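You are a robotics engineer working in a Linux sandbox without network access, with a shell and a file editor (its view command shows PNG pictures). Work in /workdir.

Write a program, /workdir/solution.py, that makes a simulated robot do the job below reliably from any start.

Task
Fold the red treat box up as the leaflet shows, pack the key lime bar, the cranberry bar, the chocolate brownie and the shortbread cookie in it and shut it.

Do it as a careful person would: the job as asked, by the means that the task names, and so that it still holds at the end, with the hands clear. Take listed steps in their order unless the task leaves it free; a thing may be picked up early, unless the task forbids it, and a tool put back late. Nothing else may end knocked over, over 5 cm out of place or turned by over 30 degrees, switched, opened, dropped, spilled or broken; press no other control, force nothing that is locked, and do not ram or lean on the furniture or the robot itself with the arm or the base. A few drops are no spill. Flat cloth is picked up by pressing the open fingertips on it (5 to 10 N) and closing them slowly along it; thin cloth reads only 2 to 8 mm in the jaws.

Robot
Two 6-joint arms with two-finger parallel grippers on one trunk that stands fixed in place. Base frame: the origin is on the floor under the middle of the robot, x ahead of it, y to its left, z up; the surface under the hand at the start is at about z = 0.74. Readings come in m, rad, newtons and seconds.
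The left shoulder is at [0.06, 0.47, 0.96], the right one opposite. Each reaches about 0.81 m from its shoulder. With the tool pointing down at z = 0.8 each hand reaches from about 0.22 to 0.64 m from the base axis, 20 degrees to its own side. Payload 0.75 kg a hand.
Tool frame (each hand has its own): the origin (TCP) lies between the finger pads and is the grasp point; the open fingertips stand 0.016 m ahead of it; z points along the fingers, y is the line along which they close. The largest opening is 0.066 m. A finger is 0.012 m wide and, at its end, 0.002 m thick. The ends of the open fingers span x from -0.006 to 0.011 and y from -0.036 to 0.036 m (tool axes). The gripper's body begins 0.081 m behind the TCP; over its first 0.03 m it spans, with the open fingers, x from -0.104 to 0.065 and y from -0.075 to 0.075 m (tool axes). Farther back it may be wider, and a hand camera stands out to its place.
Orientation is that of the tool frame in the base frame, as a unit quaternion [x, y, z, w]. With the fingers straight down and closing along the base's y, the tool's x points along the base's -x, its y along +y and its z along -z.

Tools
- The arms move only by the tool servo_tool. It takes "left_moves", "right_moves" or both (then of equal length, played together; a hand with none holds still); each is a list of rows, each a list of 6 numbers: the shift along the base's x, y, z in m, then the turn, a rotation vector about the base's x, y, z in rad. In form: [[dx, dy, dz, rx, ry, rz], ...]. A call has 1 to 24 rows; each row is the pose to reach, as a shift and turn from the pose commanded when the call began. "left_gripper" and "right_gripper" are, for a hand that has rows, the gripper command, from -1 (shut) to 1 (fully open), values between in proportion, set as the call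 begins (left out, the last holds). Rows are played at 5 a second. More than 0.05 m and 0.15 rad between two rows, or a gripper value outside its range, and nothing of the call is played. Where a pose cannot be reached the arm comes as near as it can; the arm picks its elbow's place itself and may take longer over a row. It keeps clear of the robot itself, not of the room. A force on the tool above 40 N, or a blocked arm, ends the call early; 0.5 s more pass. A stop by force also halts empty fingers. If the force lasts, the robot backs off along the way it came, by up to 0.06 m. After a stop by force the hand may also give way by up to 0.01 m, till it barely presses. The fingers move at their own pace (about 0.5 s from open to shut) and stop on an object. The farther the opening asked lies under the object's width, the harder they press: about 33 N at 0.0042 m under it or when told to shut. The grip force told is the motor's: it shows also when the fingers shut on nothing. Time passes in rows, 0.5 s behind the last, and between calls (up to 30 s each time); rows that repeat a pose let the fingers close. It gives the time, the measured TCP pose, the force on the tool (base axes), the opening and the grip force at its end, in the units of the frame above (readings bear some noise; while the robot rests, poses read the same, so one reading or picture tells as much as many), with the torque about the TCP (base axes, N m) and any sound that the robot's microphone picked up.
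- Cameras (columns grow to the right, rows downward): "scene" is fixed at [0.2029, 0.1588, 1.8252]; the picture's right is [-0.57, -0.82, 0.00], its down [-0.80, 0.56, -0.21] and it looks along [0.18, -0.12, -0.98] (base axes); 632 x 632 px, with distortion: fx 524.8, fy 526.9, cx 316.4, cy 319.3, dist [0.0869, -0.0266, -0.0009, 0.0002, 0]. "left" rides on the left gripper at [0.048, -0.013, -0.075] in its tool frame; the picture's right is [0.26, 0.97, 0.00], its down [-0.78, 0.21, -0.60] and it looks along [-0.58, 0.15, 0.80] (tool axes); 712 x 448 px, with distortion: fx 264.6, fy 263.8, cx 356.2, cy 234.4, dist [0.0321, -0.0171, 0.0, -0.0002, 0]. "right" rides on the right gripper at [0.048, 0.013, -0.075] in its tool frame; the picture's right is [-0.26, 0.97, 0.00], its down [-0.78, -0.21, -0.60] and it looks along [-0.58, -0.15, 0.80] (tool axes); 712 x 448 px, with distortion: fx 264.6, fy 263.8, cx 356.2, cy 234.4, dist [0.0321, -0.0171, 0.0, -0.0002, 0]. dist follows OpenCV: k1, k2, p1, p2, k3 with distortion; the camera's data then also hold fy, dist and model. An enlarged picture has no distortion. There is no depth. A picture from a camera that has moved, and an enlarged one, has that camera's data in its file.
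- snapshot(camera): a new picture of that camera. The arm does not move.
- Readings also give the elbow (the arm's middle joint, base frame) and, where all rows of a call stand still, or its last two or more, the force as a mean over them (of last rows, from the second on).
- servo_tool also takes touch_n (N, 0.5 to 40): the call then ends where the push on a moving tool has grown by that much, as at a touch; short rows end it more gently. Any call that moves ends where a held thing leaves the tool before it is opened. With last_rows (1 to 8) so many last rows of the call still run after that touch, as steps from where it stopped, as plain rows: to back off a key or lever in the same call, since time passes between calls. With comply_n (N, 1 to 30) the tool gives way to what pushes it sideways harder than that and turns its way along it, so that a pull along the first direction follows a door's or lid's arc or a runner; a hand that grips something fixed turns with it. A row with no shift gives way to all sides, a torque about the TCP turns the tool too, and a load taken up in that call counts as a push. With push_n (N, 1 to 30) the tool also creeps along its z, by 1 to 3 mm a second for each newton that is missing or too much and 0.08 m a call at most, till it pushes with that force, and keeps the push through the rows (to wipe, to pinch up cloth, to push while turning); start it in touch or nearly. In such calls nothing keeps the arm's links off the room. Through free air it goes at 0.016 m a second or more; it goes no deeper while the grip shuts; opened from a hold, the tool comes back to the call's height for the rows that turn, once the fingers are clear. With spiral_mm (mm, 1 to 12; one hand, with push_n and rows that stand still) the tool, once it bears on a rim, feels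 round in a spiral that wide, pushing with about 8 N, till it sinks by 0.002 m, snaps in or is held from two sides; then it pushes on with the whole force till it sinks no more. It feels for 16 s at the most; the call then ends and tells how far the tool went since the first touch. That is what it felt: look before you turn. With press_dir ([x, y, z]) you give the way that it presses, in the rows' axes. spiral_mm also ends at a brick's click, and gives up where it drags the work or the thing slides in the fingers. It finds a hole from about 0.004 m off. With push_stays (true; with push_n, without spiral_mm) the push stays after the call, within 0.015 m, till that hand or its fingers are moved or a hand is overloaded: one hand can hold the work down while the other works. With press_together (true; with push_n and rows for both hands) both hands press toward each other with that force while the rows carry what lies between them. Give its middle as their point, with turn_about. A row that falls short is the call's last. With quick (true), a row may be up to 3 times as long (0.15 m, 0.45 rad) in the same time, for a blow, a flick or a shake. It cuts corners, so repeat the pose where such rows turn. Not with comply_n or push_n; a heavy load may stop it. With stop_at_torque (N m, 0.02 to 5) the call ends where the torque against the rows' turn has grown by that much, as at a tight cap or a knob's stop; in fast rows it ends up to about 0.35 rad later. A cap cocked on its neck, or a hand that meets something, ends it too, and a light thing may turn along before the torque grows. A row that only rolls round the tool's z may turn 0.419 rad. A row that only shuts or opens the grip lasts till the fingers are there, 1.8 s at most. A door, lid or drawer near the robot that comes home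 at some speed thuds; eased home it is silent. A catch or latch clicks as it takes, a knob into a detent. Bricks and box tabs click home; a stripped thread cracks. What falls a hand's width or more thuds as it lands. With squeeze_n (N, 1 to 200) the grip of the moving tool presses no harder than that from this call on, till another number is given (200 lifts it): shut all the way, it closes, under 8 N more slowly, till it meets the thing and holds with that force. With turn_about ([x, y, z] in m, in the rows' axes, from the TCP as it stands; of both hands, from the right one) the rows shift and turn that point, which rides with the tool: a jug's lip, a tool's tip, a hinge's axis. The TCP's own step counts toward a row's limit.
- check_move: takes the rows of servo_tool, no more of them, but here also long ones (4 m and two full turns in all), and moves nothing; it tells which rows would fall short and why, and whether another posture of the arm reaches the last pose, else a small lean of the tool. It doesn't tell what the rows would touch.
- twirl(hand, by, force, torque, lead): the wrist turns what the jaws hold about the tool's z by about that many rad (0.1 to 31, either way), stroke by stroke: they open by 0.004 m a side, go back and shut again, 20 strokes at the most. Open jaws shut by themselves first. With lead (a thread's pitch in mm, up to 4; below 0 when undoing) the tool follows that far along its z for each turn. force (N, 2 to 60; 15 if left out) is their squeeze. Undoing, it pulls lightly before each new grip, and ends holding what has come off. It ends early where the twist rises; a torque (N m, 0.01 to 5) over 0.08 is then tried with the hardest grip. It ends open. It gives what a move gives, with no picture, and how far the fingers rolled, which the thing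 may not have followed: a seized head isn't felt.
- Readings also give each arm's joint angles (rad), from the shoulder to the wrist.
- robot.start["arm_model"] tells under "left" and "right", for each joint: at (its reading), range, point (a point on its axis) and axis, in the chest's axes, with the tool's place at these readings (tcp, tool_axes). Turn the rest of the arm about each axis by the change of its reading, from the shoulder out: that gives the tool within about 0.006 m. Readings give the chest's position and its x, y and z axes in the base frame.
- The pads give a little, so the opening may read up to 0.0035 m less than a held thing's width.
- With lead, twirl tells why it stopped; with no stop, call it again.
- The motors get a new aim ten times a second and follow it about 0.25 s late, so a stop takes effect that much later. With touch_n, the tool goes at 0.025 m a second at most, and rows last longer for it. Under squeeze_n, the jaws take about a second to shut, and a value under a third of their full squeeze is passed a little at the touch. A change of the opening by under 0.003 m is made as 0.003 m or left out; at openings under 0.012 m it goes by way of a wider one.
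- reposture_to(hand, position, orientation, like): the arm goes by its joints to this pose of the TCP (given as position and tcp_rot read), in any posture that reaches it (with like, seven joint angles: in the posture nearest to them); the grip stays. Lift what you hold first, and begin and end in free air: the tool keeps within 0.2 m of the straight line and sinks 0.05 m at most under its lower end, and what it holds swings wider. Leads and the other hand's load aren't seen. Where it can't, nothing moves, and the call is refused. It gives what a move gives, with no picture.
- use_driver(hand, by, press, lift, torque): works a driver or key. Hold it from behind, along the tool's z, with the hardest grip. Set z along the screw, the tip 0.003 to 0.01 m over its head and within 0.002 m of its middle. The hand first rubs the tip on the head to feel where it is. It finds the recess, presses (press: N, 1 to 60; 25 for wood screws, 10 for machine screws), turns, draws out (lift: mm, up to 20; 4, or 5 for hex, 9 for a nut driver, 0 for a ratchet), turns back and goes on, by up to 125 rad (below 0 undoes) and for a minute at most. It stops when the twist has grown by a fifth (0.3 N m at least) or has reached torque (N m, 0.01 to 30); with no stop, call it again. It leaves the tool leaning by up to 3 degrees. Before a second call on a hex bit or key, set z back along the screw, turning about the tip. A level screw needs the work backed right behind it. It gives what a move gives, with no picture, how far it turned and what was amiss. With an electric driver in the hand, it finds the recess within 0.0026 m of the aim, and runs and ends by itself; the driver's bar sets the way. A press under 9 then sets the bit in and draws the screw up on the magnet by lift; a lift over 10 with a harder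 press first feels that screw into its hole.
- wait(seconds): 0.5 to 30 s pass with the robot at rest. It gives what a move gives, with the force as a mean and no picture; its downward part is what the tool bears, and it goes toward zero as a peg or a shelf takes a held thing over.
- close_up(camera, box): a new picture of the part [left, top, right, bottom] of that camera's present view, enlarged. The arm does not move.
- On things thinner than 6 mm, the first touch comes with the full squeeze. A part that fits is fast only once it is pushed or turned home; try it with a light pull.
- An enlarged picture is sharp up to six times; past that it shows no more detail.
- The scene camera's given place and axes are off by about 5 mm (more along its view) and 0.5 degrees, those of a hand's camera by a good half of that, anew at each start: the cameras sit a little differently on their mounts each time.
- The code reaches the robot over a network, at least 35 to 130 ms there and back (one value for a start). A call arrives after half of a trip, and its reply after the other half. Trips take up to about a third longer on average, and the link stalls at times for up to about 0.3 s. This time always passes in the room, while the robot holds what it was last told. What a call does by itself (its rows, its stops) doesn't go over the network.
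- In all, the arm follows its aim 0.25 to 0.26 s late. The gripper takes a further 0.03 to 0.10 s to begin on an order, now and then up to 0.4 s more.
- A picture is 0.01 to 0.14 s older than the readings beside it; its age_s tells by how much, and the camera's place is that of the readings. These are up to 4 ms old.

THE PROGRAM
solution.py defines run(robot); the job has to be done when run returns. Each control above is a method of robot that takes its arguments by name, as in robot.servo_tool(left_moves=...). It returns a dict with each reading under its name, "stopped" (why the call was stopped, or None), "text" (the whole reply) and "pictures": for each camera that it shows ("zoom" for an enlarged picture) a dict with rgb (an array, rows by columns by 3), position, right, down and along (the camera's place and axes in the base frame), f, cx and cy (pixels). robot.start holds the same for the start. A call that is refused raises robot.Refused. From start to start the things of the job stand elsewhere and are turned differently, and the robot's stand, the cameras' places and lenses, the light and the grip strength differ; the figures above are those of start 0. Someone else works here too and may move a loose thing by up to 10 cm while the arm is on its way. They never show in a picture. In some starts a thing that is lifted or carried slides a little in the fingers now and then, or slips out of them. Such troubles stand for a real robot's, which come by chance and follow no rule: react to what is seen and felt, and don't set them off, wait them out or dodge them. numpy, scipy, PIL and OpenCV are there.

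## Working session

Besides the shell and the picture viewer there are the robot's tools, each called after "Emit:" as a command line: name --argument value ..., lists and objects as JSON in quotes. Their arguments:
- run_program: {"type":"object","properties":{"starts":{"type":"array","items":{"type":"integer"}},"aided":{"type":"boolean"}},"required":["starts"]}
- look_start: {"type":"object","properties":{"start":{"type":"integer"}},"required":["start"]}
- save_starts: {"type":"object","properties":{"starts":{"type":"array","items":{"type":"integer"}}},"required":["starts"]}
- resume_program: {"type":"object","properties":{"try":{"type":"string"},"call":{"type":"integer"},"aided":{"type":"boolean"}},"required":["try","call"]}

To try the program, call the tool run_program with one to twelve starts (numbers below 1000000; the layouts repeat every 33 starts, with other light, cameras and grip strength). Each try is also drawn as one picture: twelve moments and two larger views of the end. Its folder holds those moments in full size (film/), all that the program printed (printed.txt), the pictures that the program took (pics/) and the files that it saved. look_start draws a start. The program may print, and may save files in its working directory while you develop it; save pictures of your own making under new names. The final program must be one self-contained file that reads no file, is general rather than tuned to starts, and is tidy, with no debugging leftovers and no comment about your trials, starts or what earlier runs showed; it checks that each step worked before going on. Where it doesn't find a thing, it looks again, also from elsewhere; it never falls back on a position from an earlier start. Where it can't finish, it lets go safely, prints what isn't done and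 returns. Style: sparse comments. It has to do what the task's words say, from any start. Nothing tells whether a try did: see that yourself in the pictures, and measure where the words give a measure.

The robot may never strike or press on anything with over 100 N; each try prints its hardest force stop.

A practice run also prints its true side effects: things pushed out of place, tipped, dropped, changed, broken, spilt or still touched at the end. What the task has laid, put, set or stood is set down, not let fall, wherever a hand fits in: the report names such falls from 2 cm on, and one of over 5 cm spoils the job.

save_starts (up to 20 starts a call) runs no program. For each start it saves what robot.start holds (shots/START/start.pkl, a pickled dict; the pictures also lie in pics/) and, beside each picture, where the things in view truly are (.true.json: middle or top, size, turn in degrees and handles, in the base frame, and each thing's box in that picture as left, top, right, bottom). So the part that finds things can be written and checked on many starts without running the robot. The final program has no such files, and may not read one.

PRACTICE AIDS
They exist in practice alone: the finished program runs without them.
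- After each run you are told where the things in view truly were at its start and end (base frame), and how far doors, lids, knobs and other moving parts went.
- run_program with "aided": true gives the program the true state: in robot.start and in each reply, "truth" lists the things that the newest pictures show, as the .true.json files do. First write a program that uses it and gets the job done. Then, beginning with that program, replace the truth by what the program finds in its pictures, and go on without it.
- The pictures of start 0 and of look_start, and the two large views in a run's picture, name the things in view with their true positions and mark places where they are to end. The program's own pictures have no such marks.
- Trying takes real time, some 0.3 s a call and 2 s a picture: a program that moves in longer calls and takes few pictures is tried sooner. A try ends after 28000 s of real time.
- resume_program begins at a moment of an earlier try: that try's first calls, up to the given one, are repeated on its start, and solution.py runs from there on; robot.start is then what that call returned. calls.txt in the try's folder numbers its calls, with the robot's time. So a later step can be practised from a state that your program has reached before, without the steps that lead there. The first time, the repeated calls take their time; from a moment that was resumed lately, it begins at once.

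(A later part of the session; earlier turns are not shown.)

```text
truly, parts that move: red treat box right back ear turns from 90 (shut) to 0 (open) degrees: 0 at the start, -47.1 to 158.5 on the way, 89.8 at the end; red treat box right lid wing turns from 90 (shut) to 0 (open) degrees: 0 at the start, 0 to 163.5 on the way, 87.8 at the end; red treat box back wall turns from 90 (shut) to 0 (open) degrees: -0 at the start, -1.4 to 90.5 on the way, 87.4 at the end; red treat box lid turns from 90 (shut) to 0 (open) degrees: 0 at the start, -1.2 to 92.5 on the way, 92.5 at the end; red treat box right side turns from 90 (shut) to 0 (open) degrees: 0 at the start, 0 to 151.3 on the way, 89.7 at the end; red treat box lid flap turns from 90 (shut) to 0 (open) degrees: 0 at the start, 0 to 121.6 on the way, 87 at the end; red treat box left lid wing turns from 90 (shut) to 0 (open) degrees: 0 at the start, 0 to 160.3 on the way, 94.2 at the end; red treat box inner wall turns from 90 (shut) to 0 (open) degrees: 0 at the start, 0 to 107.4 on the way, 84.9 at the end
The box is folded, packed and shut.

start 23: the program ran to its end; ended at 1458 s after 786 calls; force stops 1, the hardest at 40 N; side effects: none; picture: runs/062_start23/film.png
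truly, at the start (base frame, m): red treat box middle [0.409, 0.093, 0.741], turned 166.0 degrees; key lime bar middle [0.37, 0.394, 0.749], turned 153.0 degrees; red treat box inside top [0.409, 0.091, 0.743], turned 166.0 degrees; cranberry bar middle [0.494, 0.35, 0.749], turned -139.0 degrees; chocolate brownie middle [0.679, 0.306, 0.749], turned 147.0 degrees; shortbread cookie middle [0.488, -0.385, 0.749], turned 28.0 degrees; red treat box inner wall middle [0.448, 0.248, 0.741], turned to 0.0 degrees (shut 90.0, open 0.0); red treat box back wall middle [0.384, -0.01, 0.741], turned to -0.0 degrees (shut 90.0, open 0.0); red treat box wall top middle [0.441, 0.222, 0.741], turned to -0.0 degrees (shut 90.0, open 0.0); red treat box lid middle [0.359, -0.107, 0.741], turned to 0.0 degrees (shut 90.0, open 0.0); red treat box right back ear middle [0.277, 0.017, 0.741], turned to 0.0 degrees (shut 90.0, open 0.0); red treat box right lid wing middle [0.261, -0.086, 0.741], turned to 0.0 degrees (shut 90.0, open 0.0); red treat box front wall middle [0.435, 0.196, 0.741], turned to -0.0 degrees (shut 90.0, open 0.0); red treat box right front ear middle [0.328, 0.224, 0.741], turned to -0.0 degrees (shut 90.0, open 0.0); red treat box left lid wing middle [0.456, -0.135, 0.741], turned to 0.0 degrees (shut 90.0, open 0.0); red treat box left back ear middle [0.491, -0.036, 0.741], turned to 0.0 degrees (shut 90.0, open 0.0)
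truly, at the end (base frame, m): red treat box middle [0.421, 0.122, 0.741], turned -177.0 degrees; key lime bar middle [0.456, 0.141, 0.752], turned 91.0 degrees; red treat box inside top [0.421, 0.121, 0.743], turned -177.0 degrees; cranberry bar middle [0.378, 0.146, 0.752], turned -87.0 degrees; chocolate brownie middle [0.455, 0.076, 0.752], turned 93.0 degrees; shortbread cookie middle [0.387, 0.077, 0.752], turned 151.0 degrees; red treat box wall top middle [0.417, 0.201, 0.789], turned to 91.7 degrees (shut 90.0, open 0.0); red treat box front wall middle [0.417, 0.204, 0.766], turned to 89.4 degrees (shut 90.0, open 0.0); red treat box inner wall middle [0.418, 0.197, 0.766], turned to 87.5 degrees (shut 90.0, open 0.0); red treat box right front ear middle [0.361, 0.198, 0.765], turned to 89.6 degrees (shut 90.0, open 0.0); red treat box left front ear middle [0.475, 0.203, 0.765], turned to 89.6 degrees (shut 90.0, open 0.0); red treat box lid flap middle [0.424, 0.044, 0.935], turned to 73.7 degrees (shut 90.0, open 0.0); red treat box right side middle [0.335, 0.118, 0.766], turned to 91.2 degrees (shut 90.0, open 0.0); red treat box left side middle [0.507, 0.126, 0.766], turned to 90.2 degrees (shut 90.0, open 0.0); red treat box right lid wing middle [0.344, 0.032, 0.856], turned to 94.6 degrees (shut 90.0, open 0.0); red treat box left lid wing middle [0.505, 0.039, 0.856], turned to 94.0 degrees (shut 90.0, open 0.0)
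truly, parts that move: red treat box inner wall turns from 90 (shut) to 0 (open) degrees: 0 at the start, 0 to 120.3 on the way, 87.5 at the end; red treat box back wall turns from 90 (shut) to 0 (open) degrees: -0 at the start, -1 to 90.5 on the way, 50.5 at the end; red treat box wall top turns from 90 (shut) to 0 (open) degrees: -0 at the start, -3.8 to 98.2 on the way, 91.7 at the end; red treat box lid turns from 90 (shut) to 0 (open) degrees: 0 at the start, -1.3 to 80.4 on the way, 44.8 at the end; red treat box right back ear turns from 90 (shut) to 0 (open) degrees: 0 at the start, -40.6 to 157 on the way, 90.5 at the end; red treat box right lid wing turns from 90 (shut) to 0 (open) degrees: 0 at the start, 0 to 162.3 on the way, 94.6 at the end; red treat box front wall turns from 90 (shut) to 0 (open) degrees: -0 at the start, -1.8 to 90.6 on the way, 89.4 at the end; red treat box right front ear turns from 90 (shut) to 0 (open) degrees: -0 at the start, -40.6 to 147.4 on the way, 89.6 at the end
prise up the far side: stopped in row 6 (left hand): the force on the tool passed its limit at 40 N (the readings are from after the stop); the commanded pose is now the measured one
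Stopped: could not shut the lid. Not done: shut the box.

start 24: the program ran to its end; ended at 1019 s after 551 calls; force stops 0; side effects: none; picture: runs/062_start24/film.png
truly, at the start (base frame, m): red treat box middle [0.413, 0.057, 0.741], turned 165.0 degrees; key lime bar middle [0.546, 0.358, 0.749], turned 42.0 degrees; red treat box inside top [0.412, 0.055, 0.743], turned 165.0 degrees; cranberry bar middle [0.454, 0.304, 0.749], turned 34.0 degrees; chocolate brownie middle [0.713, 0.329, 0.749], turned 146.0 degrees; shortbread cookie middle [0.453, -0.397, 0.749], turned -180.0 degrees; red treat box inner wall middle [0.453, 0.212, 0.741], turned to 0.0 degrees (shut 90.0, open 0.0); red treat box wall top middle [0.446, 0.186, 0.741], turned to -0.0 degrees (shut 90.0, open 0.0); red treat box back wall middle [0.386, -0.046, 0.741], turned to -0.0 degrees (shut 90.0, open 0.0); red treat box right back ear middle [0.279, -0.017, 0.741], turned to 0.0 degrees (shut 90.0, open 0.0); red treat box front wall middle [0.439, 0.159, 0.741], turned to -0.0 degrees (shut 90.0, open 0.0); red treat box lid middle [0.36, -0.143, 0.741], turned to 0.0 degrees (shut 90.0, open 0.0); red treat box right front ear middle [0.333, 0.189, 0.741], turned to -0.0 degrees (shut 90.0, open 0.0); red treat box right lid wing middle [0.262, -0.12, 0.741], turned to 0.0 degrees (shut 90.0, open 0.0); red treat box right side middle [0.306, 0.085, 0.741], turned to 0.0 degrees (shut 90.0, open 0.0); red treat box left back ear middle [0.493, -0.073, 0.741], turned to 0.0 degrees (shut 90.0, open 0.0)
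truly, at the end (base frame, m): red treat box middle [0.421, 0.108, 0.741], turned -178.0 degrees; key lime bar middle [0.452, 0.14, 0.752], turned 92.0 degrees; chocolate brownie middle [0.452, 0.066, 0.752], turned -177.0 degrees; shortbread cookie middle [0.389, 0.061, 0.752], turned -169.0 degrees; red treat box wall top middle [0.418, 0.186, 0.789], turned to 94.0 degrees (shut 90.0, open 0.0); red treat box front wall middle [0.418, 0.189, 0.766], turned to 89.4 degrees (shut 90.0, open 0.0); red treat box lid flap middle [0.418, 0.178, 0.773], turned to 88.0 degrees (shut 90.0, open 0.0); red treat box lid middle [0.421, 0.1, 0.791], turned to 91.4 degrees (shut 90.0, open 0.0); red treat box right lid wing middle [0.338, 0.101, 0.773], turned to 87.8 degrees (shut 90.0, open 0.0); red treat box right side middle [0.334, 0.104, 0.766], turned to 89.7 degrees (shut 90.0, open 0.0); red treat box left lid wing middle [0.501, 0.107, 0.773], turned to 95.1 degrees (shut 90.0, open 0.0); red treat box left side middle [0.507, 0.111, 0.766], turned to 91.3 degrees (shut 90.0, open 0.0); red treat box right back ear middle [0.364, 0.027, 0.766], turned to 89.7 degrees (shut 90.0, open 0.0); red treat box back wall middle [0.424, 0.025, 0.766], turned to 87.3 degrees (shut 90.0, open 0.0); red treat box left back ear middle [0.483, 0.032, 0.765], turned to 89.5 degrees (shut 90.0, open 0.0)
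truly, parts that move: red treat box inner wall turns from 90 (shut) to 0 (open) degrees: 0 at the start, 0 to 109.4 on the way, 85.2 at the end; red treat box wall top turns from 90 (shut) to 0 (open) degrees: -0 at the start, -3.8 to 98.2 on the way, 94 at the end; red treat box back wall turns from 90 (shut) to 0 (open) degrees: -0 at the start, -1.2 to 90.5 on the way, 87.3 at the end; red treat box right back ear turns from 90 (shut) to 0 (open) degrees: 0 at the start, -37.6 to 154.8 on the way, 89.7 at the end; red treat box front wall turns from 90 (shut) to 0 (open) degrees: -0 at the start, -1.7 to 90.6 on the way, 89.4 at the end; red treat box lid turns from 90 (shut) to 0 (open) degrees: 0 at the start, -1.2 to 91.4 on the way, 91.4 at the end; red treat box right front ear turns from 90 (shut) to 0 (open) degrees: -0 at the start, -37.7 to 153.1 on the way, 89.6 at the end; red treat box right lid wing turns from 90 (shut) to 0 (open) degrees: 0 at the start, 0 to 162.7 on the way, 87.8 at the end
pack the shortbread cookie: stopped in row 9 (right hand): the held thing left the tool; the commanded pose is now the measured one
The box is folded, packed and shut.

start 25: the program ran to its end; ended at 1125 s after 573 calls; force stops 0; side effects: none; picture: runs/062_start25/film.png
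truly, at the start (base frame, m): red treat box middle [0.436, 0.05, 0.741], turned 159.0 degrees; key lime bar middle [0.424, 0.427, 0.749], turned -83.0 degrees; red treat box inside top [0.436, 0.049, 0.743], turned 159.0 degrees; cranberry bar middle [0.398, 0.326, 0.749], turned 34.0 degrees; chocolate brownie middle [0.552, 0.405, 0.749], turned -83.0 degrees; shortbread cookie middle [0.451, -0.304, 0.749], turned 116.0 degrees; red treat box right back ear middle [0.295, -0.007, 0.741], turned to 0.0 degrees (shut 90.0, open 0.0); red treat box right side middle [0.333, 0.091, 0.741], turned to 0.0 degrees (shut 90.0, open 0.0); red treat box right lid wing middle [0.266, -0.108, 0.741], turned to 0.0 degrees (shut 90.0, open 0.0); red treat box back wall middle [0.398, -0.048, 0.741], turned to -0.0 degrees (shut 90.0, open 0.0); red treat box right front ear middle [0.373, 0.191, 0.741], turned to -0.0 degrees (shut 90.0, open 0.0); red treat box lid middle [0.361, -0.142, 0.741], turned to 0.0 degrees (shut 90.0, open 0.0); flashlight battery middle [0.545, 0.661, 0.889], turned -90.0 degrees; red treat box inner wall middle [0.495, 0.199, 0.741], turned to 0.0 degrees (shut 90.0, open 0.0); stew can middle [0.557, 0.589, 1.275], turned -69.0 degrees; red treat box wall top middle [0.485, 0.174, 0.741], turned to -0.0 degrees (shut 90.0, open 0.0)
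truly, at the end (base frame, m): red treat box middle [0.41, 0.099, 0.741], turned -179.0 degrees; key lime bar middle [0.443, 0.124, 0.752], turned 91.0 degrees; red treat box inside top [0.41, 0.097, 0.743], turned -179.0 degrees; cranberry bar middle [0.368, 0.121, 0.752], turned -89.0 degrees; chocolate brownie middle [0.44, 0.057, 0.752], turned -179.0 degrees; shortbread cookie middle [0.376, 0.052, 0.752], turned 118.0 degrees; red treat box wall top middle [0.408, 0.177, 0.789], turned to 94.2 degrees (shut 90.0, open 0.0); red treat box front wall middle [0.408, 0.18, 0.766], turned to 89.4 degrees (shut 90.0, open 0.0); red treat box inner wall middle [0.408, 0.173, 0.765], turned to 85.0 degrees (shut 90.0, open 0.0); red treat box lid flap middle [0.408, 0.169, 0.768], turned to 86.5 degrees (shut 90.0, open 0.0); red treat box right front ear middle [0.351, 0.176, 0.766], turned to 89.6 degrees (shut 90.0, open 0.0); red treat box left front ear middle [0.465, 0.178, 0.765], turned to 89.6 degrees (shut 90.0, open 0.0); red treat box lid middle [0.41, 0.091, 0.789], turned to 93.1 degrees (shut 90.0, open 0.0); red treat box right lid wing middle [0.327, 0.093, 0.77], turned to 87.8 degrees (shut 90.0, open 0.0); red treat box right side middle [0.323, 0.097, 0.766], turned to 89.7 degrees (shut 90.0, open 0.0); red treat box left lid wing middle [0.49, 0.096, 0.77], turned to 95.4 degrees (shut 90.0, open 0.0)
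truly, parts that move: red treat box right back ear turns from 90 (shut) to 0 (open) degrees: 0 at the start, -44.1 to 156.7 on the way, 89.4 at the end; red treat box right side turns from 90 (shut) to 0 (open) degrees: 0 at the start, 0 to 150.6 on the way, 89.7 at the end; red treat box right lid wing turns from 90 (shut) to 0 (open) degrees: 0 at the start, 0 to 161.4 on the way, 87.8 at the end; red treat box back wall turns from 90 (shut) to 0 (open) degrees: -0 at the start, -1.1 to 90.5 on the way, 87.4 at the end; red treat box right front ear turns from 90 (shut) to 0 (open) degrees: -0 at the start, -44.2 to 152.5 on the way, 89.6 at the end; red treat box lid turns from 90 (shut) to 0 (open) degrees: 0 at the start, -1.2 to 93.1 on the way, 93.1 at the end; red treat box inner wall turns from 90 (shut) to 0 (open) degrees: 0 at the start, -0.1 to 109.5 on the way, 85 at the end; red treat box wall top turns from 90 (shut) to 0 (open) degrees: -0 at the start, -3.3 to 98.7 on the way, 94.2 at the end
fold the far side up: the left hand cannot reach [0.535 0.11  0.756]
fold the far side up: the left hand cannot reach [0.535 0.112 0.751]
The box is folded, packed and shut.

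start 26: the program ran to its end; ended at 944 s after 507 calls; force stops 0; side effects: none; picture: runs/062_start26/film.png
truly, at the start (base frame, m): red treat box middle [0.455, 0.048, 0.741], turned -180.0 degrees; key lime bar middle [0.584, 0.413, 0.749], turned 76.0 degrees; red treat box inside top [0.455, 0.046, 0.743], turned -180.0 degrees; cranberry bar middle [0.376, 0.361, 0.749], turned -111.0 degrees; chocolate brownie middle [0.532, 0.327, 0.749], turned -143.0 degrees; shortbread cookie middle [0.614, -0.303, 0.749], turned -97.0 degrees; red treat box inner wall middle [0.454, 0.208, 0.741], turned to 0.0 degrees (shut 90.0, open 0.0); red treat box right front ear middle [0.344, 0.155, 0.741], turned to -0.0 degrees (shut 90.0, open 0.0); red treat box wall top middle [0.454, 0.181, 0.741], turned to -0.0 degrees (shut 90.0, open 0.0); red treat box front wall middle [0.454, 0.154, 0.741], turned to -0.0 degrees (shut 90.0, open 0.0); red treat box right back ear middle [0.345, -0.058, 0.741], turned to 0.0 degrees (shut 90.0, open 0.0); flashlight battery middle [0.546, 0.58, 0.889], turned -90.0 degrees; red treat box right side middle [0.344, 0.047, 0.741], turned to 0.0 degrees (shut 90.0, open 0.0); red treat box right lid wing middle [0.356, -0.162, 0.741], turned to 0.0 degrees (shut 90.0, open 0.0); red treat box back wall middle [0.455, -0.058, 0.741], turned to -0.0 degrees (shut 90.0, open 0.0); red treat box left front ear middle [0.565, 0.156, 0.741], turned to -0.0 degrees (shut 90.0, open 0.0)
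truly, at the end (base frame, m): red treat box middle [0.409, 0.105, 0.741], turned -179.0 degrees; key lime bar middle [0.444, 0.13, 0.752], turned -89.0 degrees; red treat box inside top [0.409, 0.103, 0.743], turned -179.0 degrees; cranberry bar middle [0.368, 0.136, 0.752], turned -88.0 degrees; chocolate brownie middle [0.442, 0.059, 0.752], turned -179.0 degrees; shortbread cookie middle [0.374, 0.062, 0.752], turned -96.0 degrees; red treat box wall top middle [0.408, 0.184, 0.789], turned to 92.0 degrees (shut 90.0, open 0.0); red treat box front wall middle [0.408, 0.187, 0.766], turned to 89.4 degrees (shut 90.0, open 0.0); red treat box lid flap middle [0.408, 0.175, 0.774], turned to 88.1 degrees (shut 90.0, open 0.0); red treat box inner wall middle [0.408, 0.18, 0.766], turned to 87.2 degrees (shut 90.0, open 0.0); red treat box right front ear middle [0.351, 0.183, 0.766], turned to 89.6 degrees (shut 90.0, open 0.0); red treat box left front ear middle [0.466, 0.185, 0.766], turned to 89.6 degrees (shut 90.0, open 0.0); red treat box lid middle [0.41, 0.098, 0.791], turned to 91.3 degrees (shut 90.0, open 0.0); red treat box right lid wing middle [0.327, 0.1, 0.773], turned to 87.7 degrees (shut 90.0, open 0.0); red treat box right side middle [0.323, 0.104, 0.766], turned to 89.4 degrees (shut 90.0, open 0.0); red treat box left lid wing middle [0.49, 0.103, 0.773], turned to 95.7 degrees (shut 90.0, open 0.0)
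truly, parts that move: red treat box inner wall turns from 90 (shut) to 0 (open) degrees: 0 at the start, 0 to 123.3 on the way, 87.2 at the end; red treat box right front ear turns from 90 (shut) to 0 (open) degrees: -0 at the start, -47.7 to 150.4 on the way, 89.6 at the end; red treat box wall top turns from 90 (shut) to 0 (open) degrees: -0 at the start, -3.8 to 98.2 on the way, 92 at the end; red treat box front wall turns from 90 (shut) to 0 (open) degrees: -0 at the start, -1.8 to 90.6 on the way, 89.4 at the end; red treat box right back ear turns from 90 (shut) to 0 (open) degrees: 0 at the start, -47.7 to 156.4 on the way, 89.7 at the end; red treat box right side turns from 90 (shut) to 0 (open) degrees: 0 at the start, 0 to 151.5 on the way, 89.4 at the end; red treat box right lid wing turns from 90 (shut) to 0 (open) degrees: 0 at the start, 0 to 160 on the way, 87.7 at the end; red treat box back wall turns from 90 (shut) to 0 (open) degrees: -0 at the start, -1.1 to 90.5 on the way, 87.3 at the end
The box is folded, packed and shut.

start 27: the program ran to its end; ended at 1006 s after 526 calls; force stops 1, the hardest at 40 N; side effects: none; picture: runs/062_start27/film.png
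truly, at the start (base frame, m): red treat box middle [0.426, 0.049, 0.741], turned 153.0 degrees; key lime bar middle [0.458, 0.347, 0.749], turned -166.0 degrees; red treat box inside top [0.425, 0.048, 0.743], turned 153.0 degrees; cranberry bar middle [0.375, 0.383, 0.749], turned 85.0 degrees; chocolate brownie middle [0.551, 0.34, 0.749], turned -134.0 degrees; shortbread cookie middle [0.537, -0.326, 0.749], turned -107.0 degrees; red treat box back wall middle [0.378, -0.045, 0.741], turned to -0.0 degrees (shut 90.0, open 0.0); red treat box right back ear middle [0.28, 0.005, 0.741], turned to 0.0 degrees (shut 90.0, open 0.0); red treat box lid middle [0.333, -0.135, 0.741], turned to -0.0 degrees (shut 90.0, open 0.0); red treat box right side middle [0.327, 0.099, 0.741], turned to 0.0 degrees (shut 90.0, open 0.0); red treat box right lid wing middle [0.242, -0.092, 0.741], turned to 0.0 degrees (shut 90.0, open 0.0); red treat box left back ear middle [0.477, -0.094, 0.741], turned to 0.0 degrees (shut 90.0, open 0.0); flashlight battery middle [0.546, 0.58, 0.889], turned -90.0 degrees; red treat box left lid wing middle [0.422, -0.183, 0.741], turned to 0.0 degrees (shut 90.0, open 0.0); red treat box left side middle [0.525, 0.0, 0.741], turned to 0.0 degrees (shut 90.0, open 0.0); red treat box lid flap middle [0.29, -0.221, 0.741], turned to 0.0 degrees (shut 90.0, open 0.0)
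truly, at the end (base frame, m): red treat box middle [0.413, 0.091, 0.741], turned -179.0 degrees; key lime bar middle [0.446, 0.121, 0.752], turned -89.0 degrees; red treat box inside top [0.413, 0.089, 0.743], turned -179.0 degrees; cranberry bar middle [0.371, 0.12, 0.752], turned 92.0 degrees; chocolate brownie middle [0.444, 0.048, 0.752], turned 178.0 degrees; shortbread cookie middle [0.379, 0.049, 0.752], turned -104.0 degrees; red treat box wall top middle [0.411, 0.169, 0.789], turned to 94.0 degrees (shut 90.0, open 0.0); red treat box front wall middle [0.411, 0.173, 0.766], turned to 89.4 degrees (shut 90.0, open 0.0); red treat box lid flap middle [0.412, 0.161, 0.772], turned to 87.5 degrees (shut 90.0, open 0.0); red treat box inner wall middle [0.411, 0.165, 0.765], turned to 85.2 degrees (shut 90.0, open 0.0); red treat box right front ear middle [0.354, 0.168, 0.766], turned to 89.6 degrees (shut 90.0, open 0.0); red treat box left front ear middle [0.469, 0.17, 0.766], turned to 89.6 degrees (shut 90.0, open 0.0); red treat box lid middle [0.413, 0.084, 0.79], turned to 92.0 degrees (shut 90.0, open 0.0); red treat box right lid wing middle [0.33, 0.085, 0.772], turned to 87.8 degrees (shut 90.0, open 0.0); red treat box right side middle [0.326, 0.089, 0.766], turned to 89.7 degrees (shut 90.0, open 0.0); red treat box left lid wing middle [0.494, 0.089, 0.772], turned to 94.9 degrees (shut 90.0, open 0.0)
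truly, parts that move: red treat box back wall turns from 90 (shut) to 0 (open) degrees: -0 at the start, -0.9 to 90.5 on the way, 87.3 at the end; red treat box right back ear turns from 90 (shut) to 0 (open) degrees: 0 at the start, -44.2 to 157.3 on the way, 89.4 at the end; red treat box lid turns from 90 (shut) to 0 (open) degrees: -0 at the start, -1.2 to 92 on the way, 92 at the end; red treat box right side turns from 90 (shut) to 0 (open) degrees: 0 at the start, 0 to 150.5 on the way, 89.7 at the end; red treat box right lid wing turns from 90 (shut) to 0 (open) degrees: 0 at the start, 0 to 161.8 on the way, 87.8 at the end; red treat box left back ear turns from 90 (shut) to 0 (open) degrees: 0 at the start, -42.4 to 153.8 on the way, 89.4 at the end; red treat box left lid wing turns from 90 (shut) to 0 (open) degrees: 0 at the start, 0 to 161.4 on the way, 94.9 at the end; red treat box left side turns from 90 (shut) to 0 (open) degrees: 0 at the start, 0 to 150.4 on the way, 89.8 at the end
prise up the far side: stopped (left hand): the force on the tool passed its limit at 40 N (the readings are from after the stop); the commanded pose is now the measured one
The box is folded, packed and shut.

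start 28: the program ran to its end; ended at 1139 s after 612 calls; force stops 0; side effects: none; picture: runs/062_start28/film.png
truly, at the start (base frame, m): red treat box middle [0.457, 0.074, 0.741], turned 144.0 degrees; key lime bar middle [0.352, 0.331, 0.749], turned -45.0 degrees; red treat box inside top [0.456, 0.072, 0.743], turned 144.0 degrees; cranberry bar middle [0.46, 0.427, 0.749], turned 82.0 degrees; chocolate brownie middle [0.538, 0.4, 0.749], turned 108.0 degrees; shortbread cookie middle [0.593, -0.325, 0.749], turned 58.0 degrees; flashlight battery middle [0.546, 0.58, 0.889], turned -90.0 degrees; red treat box right front ear middle [0.431, 0.226, 0.741], turned to -0.0 degrees (shut 90.0, open 0.0); red treat box right lid wing middle [0.252, -0.036, 0.741], turned to 0.0 degrees (shut 90.0, open 0.0); red treat box lid middle [0.335, -0.093, 0.741], turned to -0.0 degrees (shut 90.0, open 0.0); red treat box right back ear middle [0.306, 0.054, 0.741], turned to 0.0 degrees (shut 90.0, open 0.0); red treat box back wall middle [0.394, -0.012, 0.741], turned to -0.0 degrees (shut 90.0, open 0.0); red treat box inner wall middle [0.551, 0.203, 0.741], turned to 0.0 degrees (shut 90.0, open 0.0); red treat box lid flap middle [0.278, -0.17, 0.741], turned to 0.0 degrees (shut 90.0, open 0.0); flashlight battery middle [0.545, 0.662, 0.889], turned -90.0 degrees; red treat box right side middle [0.367, 0.139, 0.741], turned to 0.0 degrees (shut 90.0, open 0.0)
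truly, at the end (base frame, m): red treat box middle [0.417, 0.096, 0.741], turned 179.0 degrees; key lime bar middle [0.454, 0.121, 0.752], turned -91.0 degrees; red treat box inside top [0.417, 0.095, 0.743], turned 179.0 degrees; cranberry bar middle [0.376, 0.123, 0.752], turned -91.0 degrees; chocolate brownie middle [0.445, 0.055, 0.752], turned 180.0 degrees; shortbread cookie middle [0.381, 0.052, 0.752], turned 58.0 degrees; red treat box wall top middle [0.417, 0.175, 0.789], turned to 94.3 degrees (shut 90.0, open 0.0); red treat box front wall middle [0.418, 0.178, 0.766], turned to 89.4 degrees (shut 90.0, open 0.0); red treat box lid flap middle [0.417, 0.167, 0.769], turned to 86.8 degrees (shut 90.0, open 0.0); red treat box right front ear middle [0.36, 0.175, 0.766], turned to 89.6 degrees (shut 90.0, open 0.0); red treat box inner wall middle [0.417, 0.171, 0.765], turned to 84.9 degrees (shut 90.0, open 0.0); red treat box left front ear middle [0.474, 0.174, 0.765], turned to 89.6 degrees (shut 90.0, open 0.0); red treat box lid middle [0.417, 0.089, 0.789], turned to 92.8 degrees (shut 90.0, open 0.0); flashlight battery middle [0.546, 0.58, 0.889], turned -90.0 degrees; red treat box right lid wing middle [0.334, 0.093, 0.771], turned to 87.8 degrees (shut 90.0, open 0.0); red treat box right side middle [0.33, 0.097, 0.766], turned to 89.7 degrees (shut 90.0, open 0.0)
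truly, parts that move: red treat box right front ear turns from 90 (shut) to 0 (open) degrees: -0 at the start, -52.1 to 150.6 on the way, 89.6 at the end; red treat box right lid wing turns from 90 (shut) to 0 (open) degrees: 0 at the start, 0 to 162.1 on the way, 87.8 at the end; red treat box lid turns from 90 (shut) to 0 (open) degrees: -0 at the start, -1.2 to 92.8 on the way, 92.8 at the end; red treat box right back ear turns from 90 (shut) to 0 (open) degrees: 0 at the start, -52 to 158.6 on the way, 90 at the end; red treat box back wall turns from 90 (shut) to 0 (open) degrees: -0 at the start, -1.2 to 90.5 on the way, 87.4 at the end; red treat box inner wall turns from 90 (shut) to 0 (open) degrees: 0 at the start, -0.1 to 107.4 on the way, 84.9 at the end; red treat box lid flap turns from 90 (shut) to 0 (open) degrees: 0 at the start, 0 to 124.6 on the way, 86.8 at the end; red treat box right side turns from 90 (shut) to 0 (open) degrees: 0 at the start, 0 to 152.7 on the way, 89.7 at the end
pack the key lime bar: the key lime bar is no longer there
The box is folded, packed and shut.

start 29: the program ran to its end; ended at 47 s after 43 calls; force stops 0; side effects: none; picture: runs/062_start29/film.png
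truly, at the start (base frame, m): red treat box middle [0.419, 0.009, 0.741], turned -19.0 degrees; key lime bar middle [0.555, 0.346, 0.749], turned -1.0 degrees; red treat box inside top [0.42, 0.011, 0.743], turned -19.0 degrees; cranberry bar middle [0.722, 0.178, 0.749], turned -80.0 degrees; chocolate brownie middle [0.313, 0.301, 0.749], turned -35.0 degrees; shortbread cookie middle [0.519, -0.442, 0.749], turned -125.0 degrees; red treat box left lid wing middle [0.391, 0.24, 0.741], turned to 0.0 degrees (shut 90.0, open 0.0); flashlight battery middle [0.546, 0.48, 0.889], turned -90.0 degrees; red treat box lid flap middle [0.516, 0.295, 0.741], turned to 0.0 degrees (shut 90.0, open 0.0); red treat box lid middle [0.485, 0.204, 0.741], turned to 0.0 degrees (shut 90.0, open 0.0); red treat box left back ear middle [0.348, 0.144, 0.741], turned to 0.0 degrees (shut 90.0, open 0.0); red treat box inner wall middle [0.368, -0.143, 0.741], turned to 0.0 degrees (shut 90.0, open 0.0); red treat box wall top middle [0.377, -0.117, 0.741], turned to -0.0 degrees (shut 90.0, open 0.0); red treat box front wall middle [0.386, -0.091, 0.741], turned to -0.0 degrees (shut 90.0, open 0.0); red treat box back wall middle [0.453, 0.109, 0.741], turned to -0.0 degrees (shut 90.0, open 0.0); red treat box left front ear middle [0.28, -0.057, 0.741], turned to -0.0 degrees (shut 90.0, open 0.0)
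truly, at the end (base frame, m): red treat box middle [0.419, 0.009, 0.741], turned -19.0 degrees; key lime bar middle [0.555, 0.346, 0.749], turned -1.0 degrees; red treat box inside top [0.42, 0.011, 0.743], turned -19.0 degrees; cranberry bar middle [0.722, 0.178, 0.749], turned -80.0 degrees; chocolate brownie middle [0.313, 0.301, 0.749], turned -35.0 degrees; shortbread cookie middle [0.519, -0.442, 0.749], turned -125.0 degrees; red treat box left lid wing middle [0.391, 0.24, 0.741], turned to 0.0 degrees (shut 90.0, open 0.0); red treat box lid flap middle [0.516, 0.295, 0.741], turned to 0.0 degrees (shut 90.0, open 0.0); red treat box lid middle [0.485, 0.204, 0.741], turned to 0.0 degrees (shut 90.0, open 0.0); red treat box left back ear middle [0.348, 0.144, 0.741], turned to 0.0 degrees (shut 90.0, open 0.0); red treat box inner wall middle [0.368, -0.143, 0.741], turned to 0.0 degrees (shut 90.0, open 0.0); red treat box right front ear middle [0.49, -0.128, 0.741], turned to -0.0 degrees (shut 90.0, open 0.0); red treat box wall top middle [0.377, -0.117, 0.741], turned to -0.0 degrees (shut 90.0, open 0.0); red treat box right lid wing middle [0.582, 0.175, 0.741], turned to 0.0 degrees (shut 90.0, open 0.0); red treat box back wall middle [0.453, 0.109, 0.741], turned to -0.0 degrees (shut 90.0, open 0.0); red treat box front wall middle [0.386, -0.091, 0.741], turned to -0.0 degrees (shut 90.0, open 0.0)
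truly, parts that move: red treat box left lid wing turns from 90 (shut) to 0 (open) degrees: 0 at the start, 0 to 0 on the way, 0 at the end; red treat box lid flap turns from 90 (shut) to 0 (open) degrees: 0 at the start, 0 to 0 on the way, 0 at the end; red treat box lid turns from 90 (shut) to 0 (open) degrees: 0 at the start, 0 to 0 on the way, 0 at the end; red treat box left back ear turns from 90 (shut) to 0 (open) degrees: 0 at the start, 0 to 0 on the way, 0 at the end; red treat box inner wall turns from 90 (shut) to 0 (open) degrees: 0 at the start, 0 to 0 on the way, 0 at the end; red treat box wall top turns from 90 (shut) to 0 (open) degrees: -0 at the start, -0 to -0 on the way, -0 at the end; red treat box front wall turns from 90 (shut) to 0 (open) degrees: -0 at the start, -0 to -0 on the way, -0 at the end; red treat box back wall turns from 90 (shut) to 0 (open) degrees: -0 at the start, -0 to -0 on the way, -0 at the end
Stopped: stopped (left hand): the arm was blocked (forearm on something outside); the commanded pose is now the measured one. Not done: make ready, fold the sides, fold the ears, fold the front wall, fold the lid's wings and flap, fold the back wall, pack the treats, shut the box.
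```

```bash
cd /workdir
ls runs/062_start29 runs/062_start29/pics | head -80; cat runs/062_start29/calls.txt | tail -30 | cut -c1-220
```

```text
runs/062_start29:
calls.txt
film
film.png
pics
printed.txt
solution.py

runs/062_start29/pics:
000_left.json
000_left.png
000_right.json
000_right.png
000_scene.json
000_scene.png
001_scene.json
001_scene.png
002_zoom.json
002_zoom.png
005_scene.json
005_scene.png
006_zoom.json
006_zoom.png
008_left.json
008_left.png
010_left.json
010_left.png
015_left.json
015_left.png
018_left.json
018_left.png
022_left.json
022_left.png
025_left.json
025_left.png
027_left.json
027_left.png
030_left.json
030_left.png
032_left.json
032_left.png
035_left.json
035_left.png
036_scene.json
036_scene.png
037_zoom.json
037_zoom.png
039_scene.json
039_scene.png
040_zoom.json
040_zoom.png
042_left.json
042_left.png
045_left.json
045_left.png
14 13.7 s snapshot
15 16.4 s reposture_to
16 16.4 s snapshot
17 17.5 s reposture_to
18 19.7 s reposture_to
19 20.6 s reposture_to
20 20.6 s snapshot
21 22.6 s reposture_to
22 22.6 s snapshot
23 25.0 s reposture_to
24 25.0 s snapshot
25 27.7 s reposture_to
26 27.8 s snapshot
27 30.6 s reposture_to
28 30.6 s snapshot
29 33.3 s reposture_to
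30 33.4 s snapshot
31 33.9 s snapshot
32 34.0 s close_up
33 35.0 s reposture_to
34 35.0 s snapshot
35 35.1 s close_up
36 38.2 s reposture_to
37 38.3 s snapshot
38 40.3 s reposture_to
39 40.4 s snapshot
40 41.6 s reposture_to
41 44.1 s reposture_to
42 45.2 s reposture_to
43 46.9 s reposture_to
```

View /workdir/runs/062_start29/film.png

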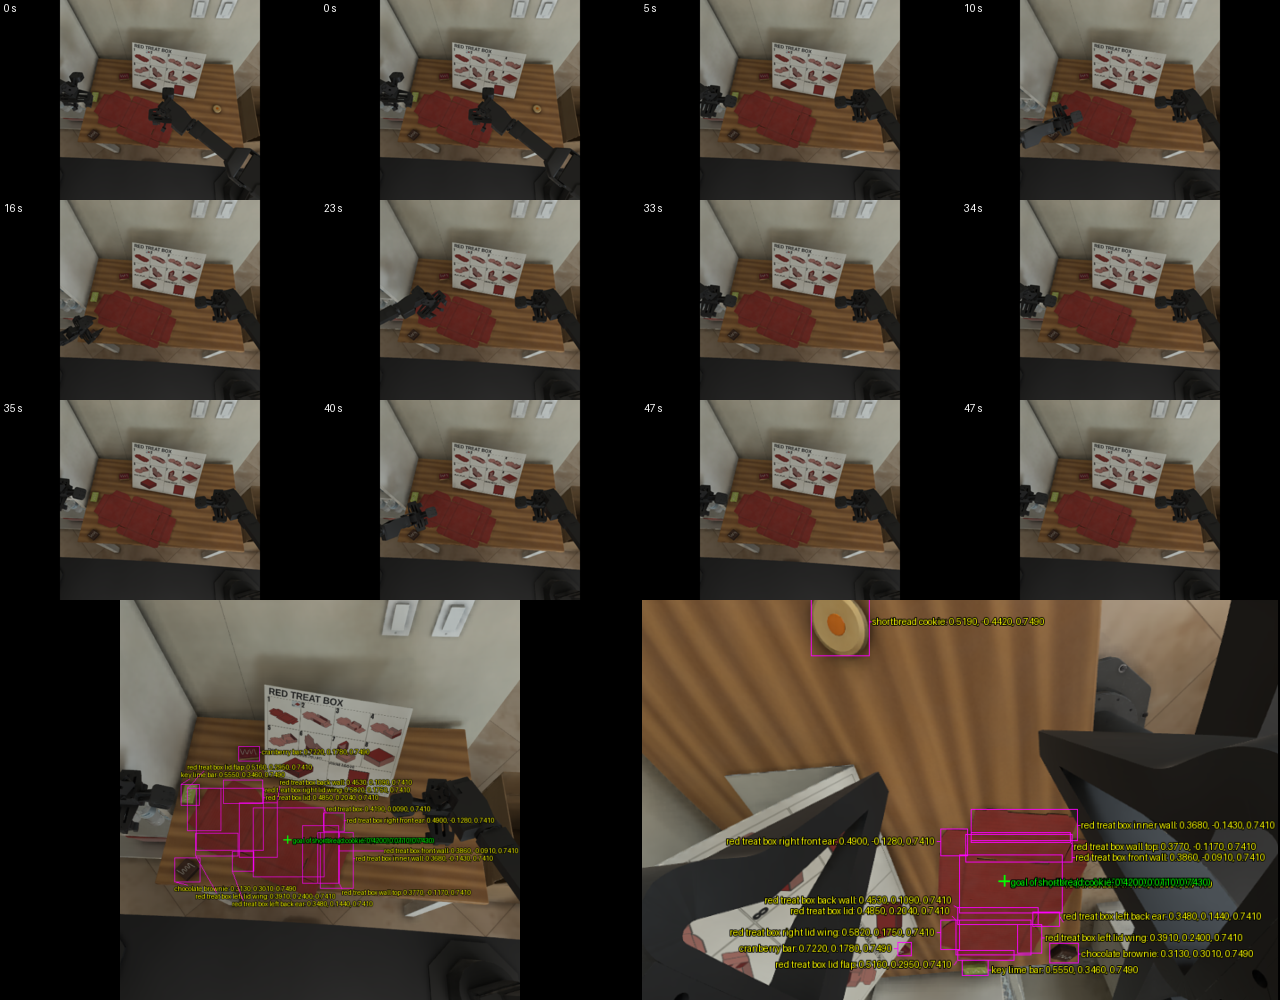

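View /workdir/runs/062_start23/film.png

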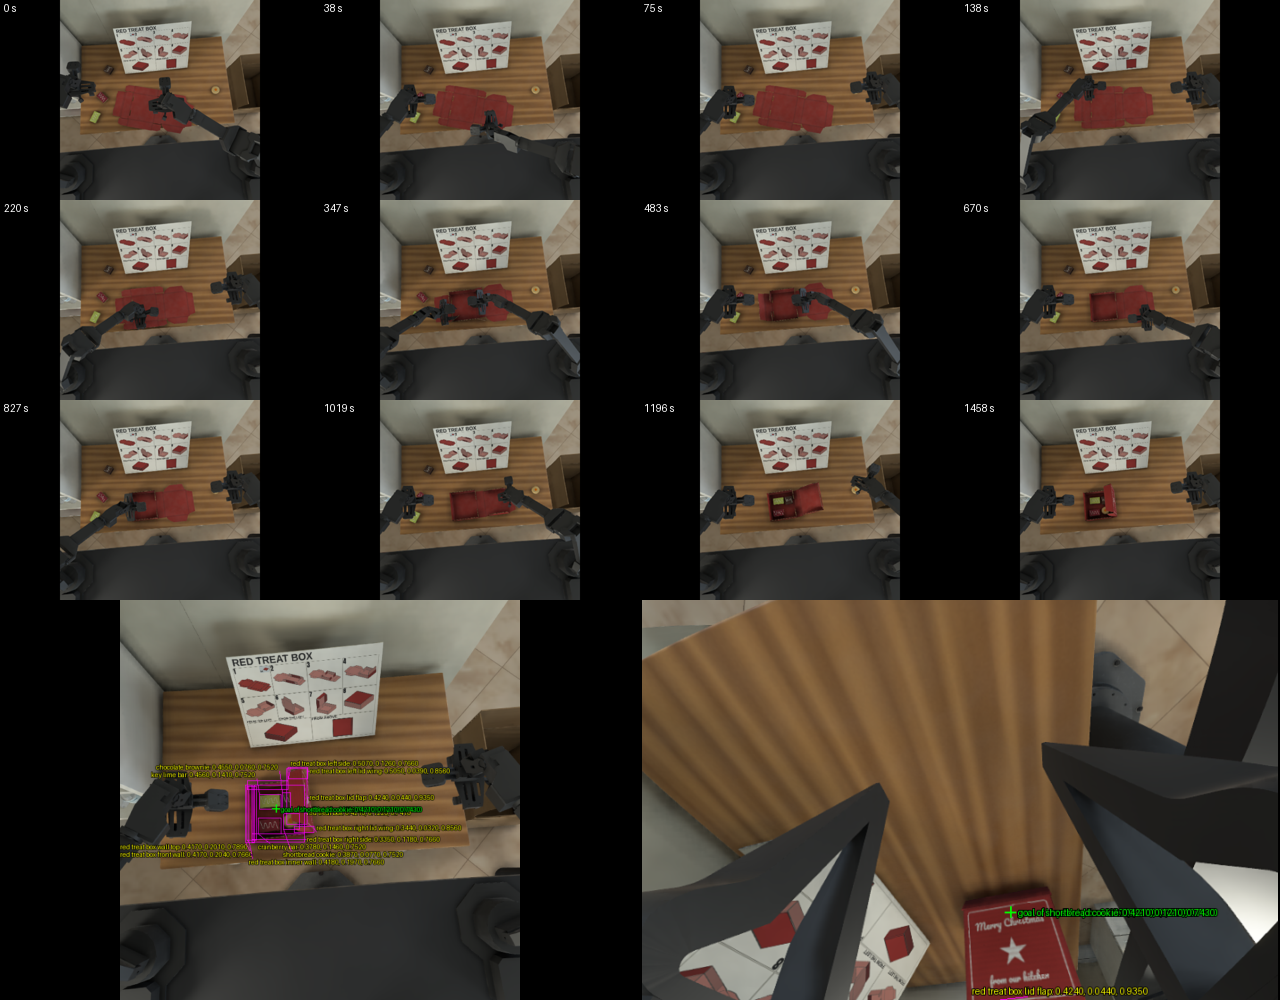

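```bash
cd /workdir && ls runs/062_start23/pics/*.png | tail -24 | tr '\n' ' '; echo; ls runs/062_start23/film; awk 'NR>560' runs/062_start23/calls.txt | awk '{printf "%s:%s:%s ", $1,$2,substr($4,1,5)} END{print ""}' | cut -c1-4200
```

```text
runs/062_start23/pics/686_left.png runs/062_start23/pics/694_left.png runs/062_start23/pics/695_right.png runs/062_start23/pics/697_left.png runs/062_start23/pics/699_left.png runs/062_start23/pics/708_left.png runs/062_start23/pics/709_right.png runs/062_start23/pics/712_right.png runs/062_start23/pics/714_right.png runs/062_start23/pics/723_left.png runs/062_start23/pics/724_right.png runs/062_start23/pics/726_left.png runs/062_start23/pics/755_left.png runs/062_start23/pics/756_right.png runs/062_start23/pics/780_left.png runs/062_start23/pics/781_right.png runs/062_start23/pics/789_left.png runs/062_start23/pics/790_right.png runs/062_start23/pics/813_left.png runs/062_start23/pics/814_right.png runs/062_start23/pics/823_left.png runs/062_start23/pics/824_right.png runs/062_start23/pics/847_left.png runs/062_start23/pics/848_right.png 
00_0s.png
01_38s.png
02_75s.png
03_138s.png
04_220s.png
05_347s.png
06_483s.png
07_670s.png
08_827s.png
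09_1019s.png
10_1196s.png
11_1458s.png
561:1020.8:servo 562:1022.8:servo 563:1025.1:repos 564:1026.3:servo 565:1026.3:snaps 566:1026.5:snaps 567:1027.9:servo 568:1029.8:repos 569:1032.0:servo 570:1032.8:servo 571:1034.6:repos 572:1036.8:servo 573:1041.0:servo 574:1042.0:servo 575:1049.5:wait 576:1051.7:servo 577:1053.3:servo 578:1055.5:servo 579:1057.4:repos 580:1058.6:servo 581:1060.4:repos 582:1061.2:servo 583:1061.3:snaps 584:1061.3:snaps 585:1063.7:servo 586:1066.1:repos 587:1068.0:servo 588:1069.0:servo 589:1072.3:repos 590:1073.9:servo 591:1077.1:servo 592:1081.8:servo 593:1085.4:wait 594:1087.0:servo 595:1088.4:servo 596:1090.2:servo 597:1093.7:repos 598:1095.1:servo 599:1096.1:servo 600:1098.2:repos 601:1103.6:servo 602:1104.4:servo 603:1110.0:wait 604:1113.5:servo 605:1115.5:servo 606:1117.8:repos 607:1119.0:servo 608:1121.2:repos 609:1122.8:servo 610:1122.8:snaps 611:1122.9:snaps 612:1126.0:repos 613:1126.0:snaps 614:1127.8:servo 615:1127.9:snaps 616:1129.7:servo 617:1134.5:servo 618:1139.9:servo 619:1140.8:servo 620:1143.6:servo 621:1145.3:repos 622:1146.3:servo 623:1146.4:snaps 624:1146.5:snaps 625:1149.0:repos 626:1149.0:snaps 627:1150.8:servo 628:1150.9:snaps 629:1152.7:servo 630:1157.5:servo 631:1162.7:servo 632:1163.7:servo 633:1166.7:servo 634:1168.0:repos 635:1169.0:servo 636:1169.0:snaps 637:1169.1:snaps 638:1172.2:repos 639:1172.2:snaps 640:1173.8:servo 641:1173.9:snaps 642:1175.7:servo 643:1179.9:servo 644:1185.3:servo 645:1186.1:servo 646:1187.1:servo 647:1190.0:servo 648:1191.6:repos 649:1192.6:servo 650:1192.7:snaps 651:1192.8:snaps 652:1196.3:repos 653:1196.4:snaps 654:1197.8:servo 655:1197.9:snaps 656:1199.5:servo 657:1203.7:servo 658:1209.2:servo 659:1212.0:servo 660:1213.4:servo 661:1218.8:servo 662:1221.0:repos 663:1222.2:servo 664:1222.3:snaps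 665:1222.4:snaps 666:1224.5:repos 667:1224.5:snaps 668:1226.2:repos 669:1227.4:servo 670:1229.8:repos 671:1231.8:servo 672:1233.0:servo 673:1235.1:repos 674:1238.9:servo 675:1241.1:servo 676:1242.7:servo 677:1245.5:servo 678:1248.1:servo 679:1250.5:servo 680:1255.5:servo 681:1257.0:servo 682:1258.2:servo 683:1259.9:servo 684:1260.6:servo 685:1261.4:servo 686:1262.2:servo 687:1267.8:wait 688:1268.6:servo 689:1270.7:servo 690:1271.8:servo 691:1274.0:repos 692:1275.0:servo 693:1277.2:repos 694:1278.8:servo 695:1278.9:snaps 696:1279.0:snaps 697:1281.6:servo 698:1284.0:repos 699:1286.0:servo 700:1287.2:servo 701:1289.2:repos 702:1293.0:servo 703:1295.2:servo 704:1297.0:servo 705:1299.8:servo 706:1302.4:servo 707:1304.8:servo 708:1309.8:servo 709:1311.6:servo 710:1313.2:servo 711:1318.7:wait 712:1319.5:servo 713:1321.1:servo 714:1322.3:servo 715:1324.5:repos 716:1325.5:servo 717:1327.7:repos 718:1329.3:servo 719:1329.3:snaps 720:1329.5:snaps 721:1332.0:servo 722:1334.0:repos 723:1335.8:servo 724:1338.2:servo 725:1340.0:servo 726:1342.0:repos 727:1343.2:servo 728:1343.2:snaps 729:1343.4:snaps 730:1345.9:servo 731:1348.3:repos 732:1350.3:servo 733:1351.5:servo 734:1353.6:repos 735:1357.4:servo 736:1359.6:servo 737:1361.2:servo 738:1364.0:servo 739:1366.5:servo 740:1368.9:servo 741:1374.0:servo 742:1375.6:servo 743:1377.2:servo 744:1382.8:wait 745:1383.7:servo 746:1385.3:servo 747:1386.5:servo 748:1388.7:repos 749:1389.7:servo 750:1391.9:repos 751:1393.5:servo 752:1393.5:snaps 753:1393.7:snaps 754:1396.8:servo 755:1398.8:repos 756:1400.6:servo 757:1402.8:servo 758:1404.6:servo 759:1406.6:repos 760:1407.8:servo 761:1407.8:snaps 762:1407.9:snaps 763:1410.4:servo 764:1412.8:repos 765:1414.8:servo 766:1415.9:servo 767:1418.0:repos 768:1421.8:servo 769:1424.0:servo 770:1425.6:servo 771:1428.4:servo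 772:1431.0:servo 773:1433.4:servo 774:1438.4:servo 775:1440.0:servo 776:1441.6:servo 777:1447.2:wait 778:1448.0:servo 779:1449.5:servo 780:1450.8:servo 781:1452.9:repos 782:1453.9:servo 783:1456.1:repos 784:1457.7:servo 785:1457.8:snaps 786:1457.9:snaps 
```

```bash
cd /workdir && python3 - <<'EOF'
import cv2,numpy as np
d='runs/062_start23/pics/'
T=[]
for n in ('723_left','724_right','726_left','755_left','756_right','780_left'):
    im=cv2.imread(d+n+'.png'); cv2.putText(im,n,(5,20),0,0.7,(0,255,255),2); T.append(im)
cv2.imwrite('view/m.png',np.vstack([np.hstack(T[i:i+2]) for i in (0,2,4)]))
EOF
```

```text
(no output)
```

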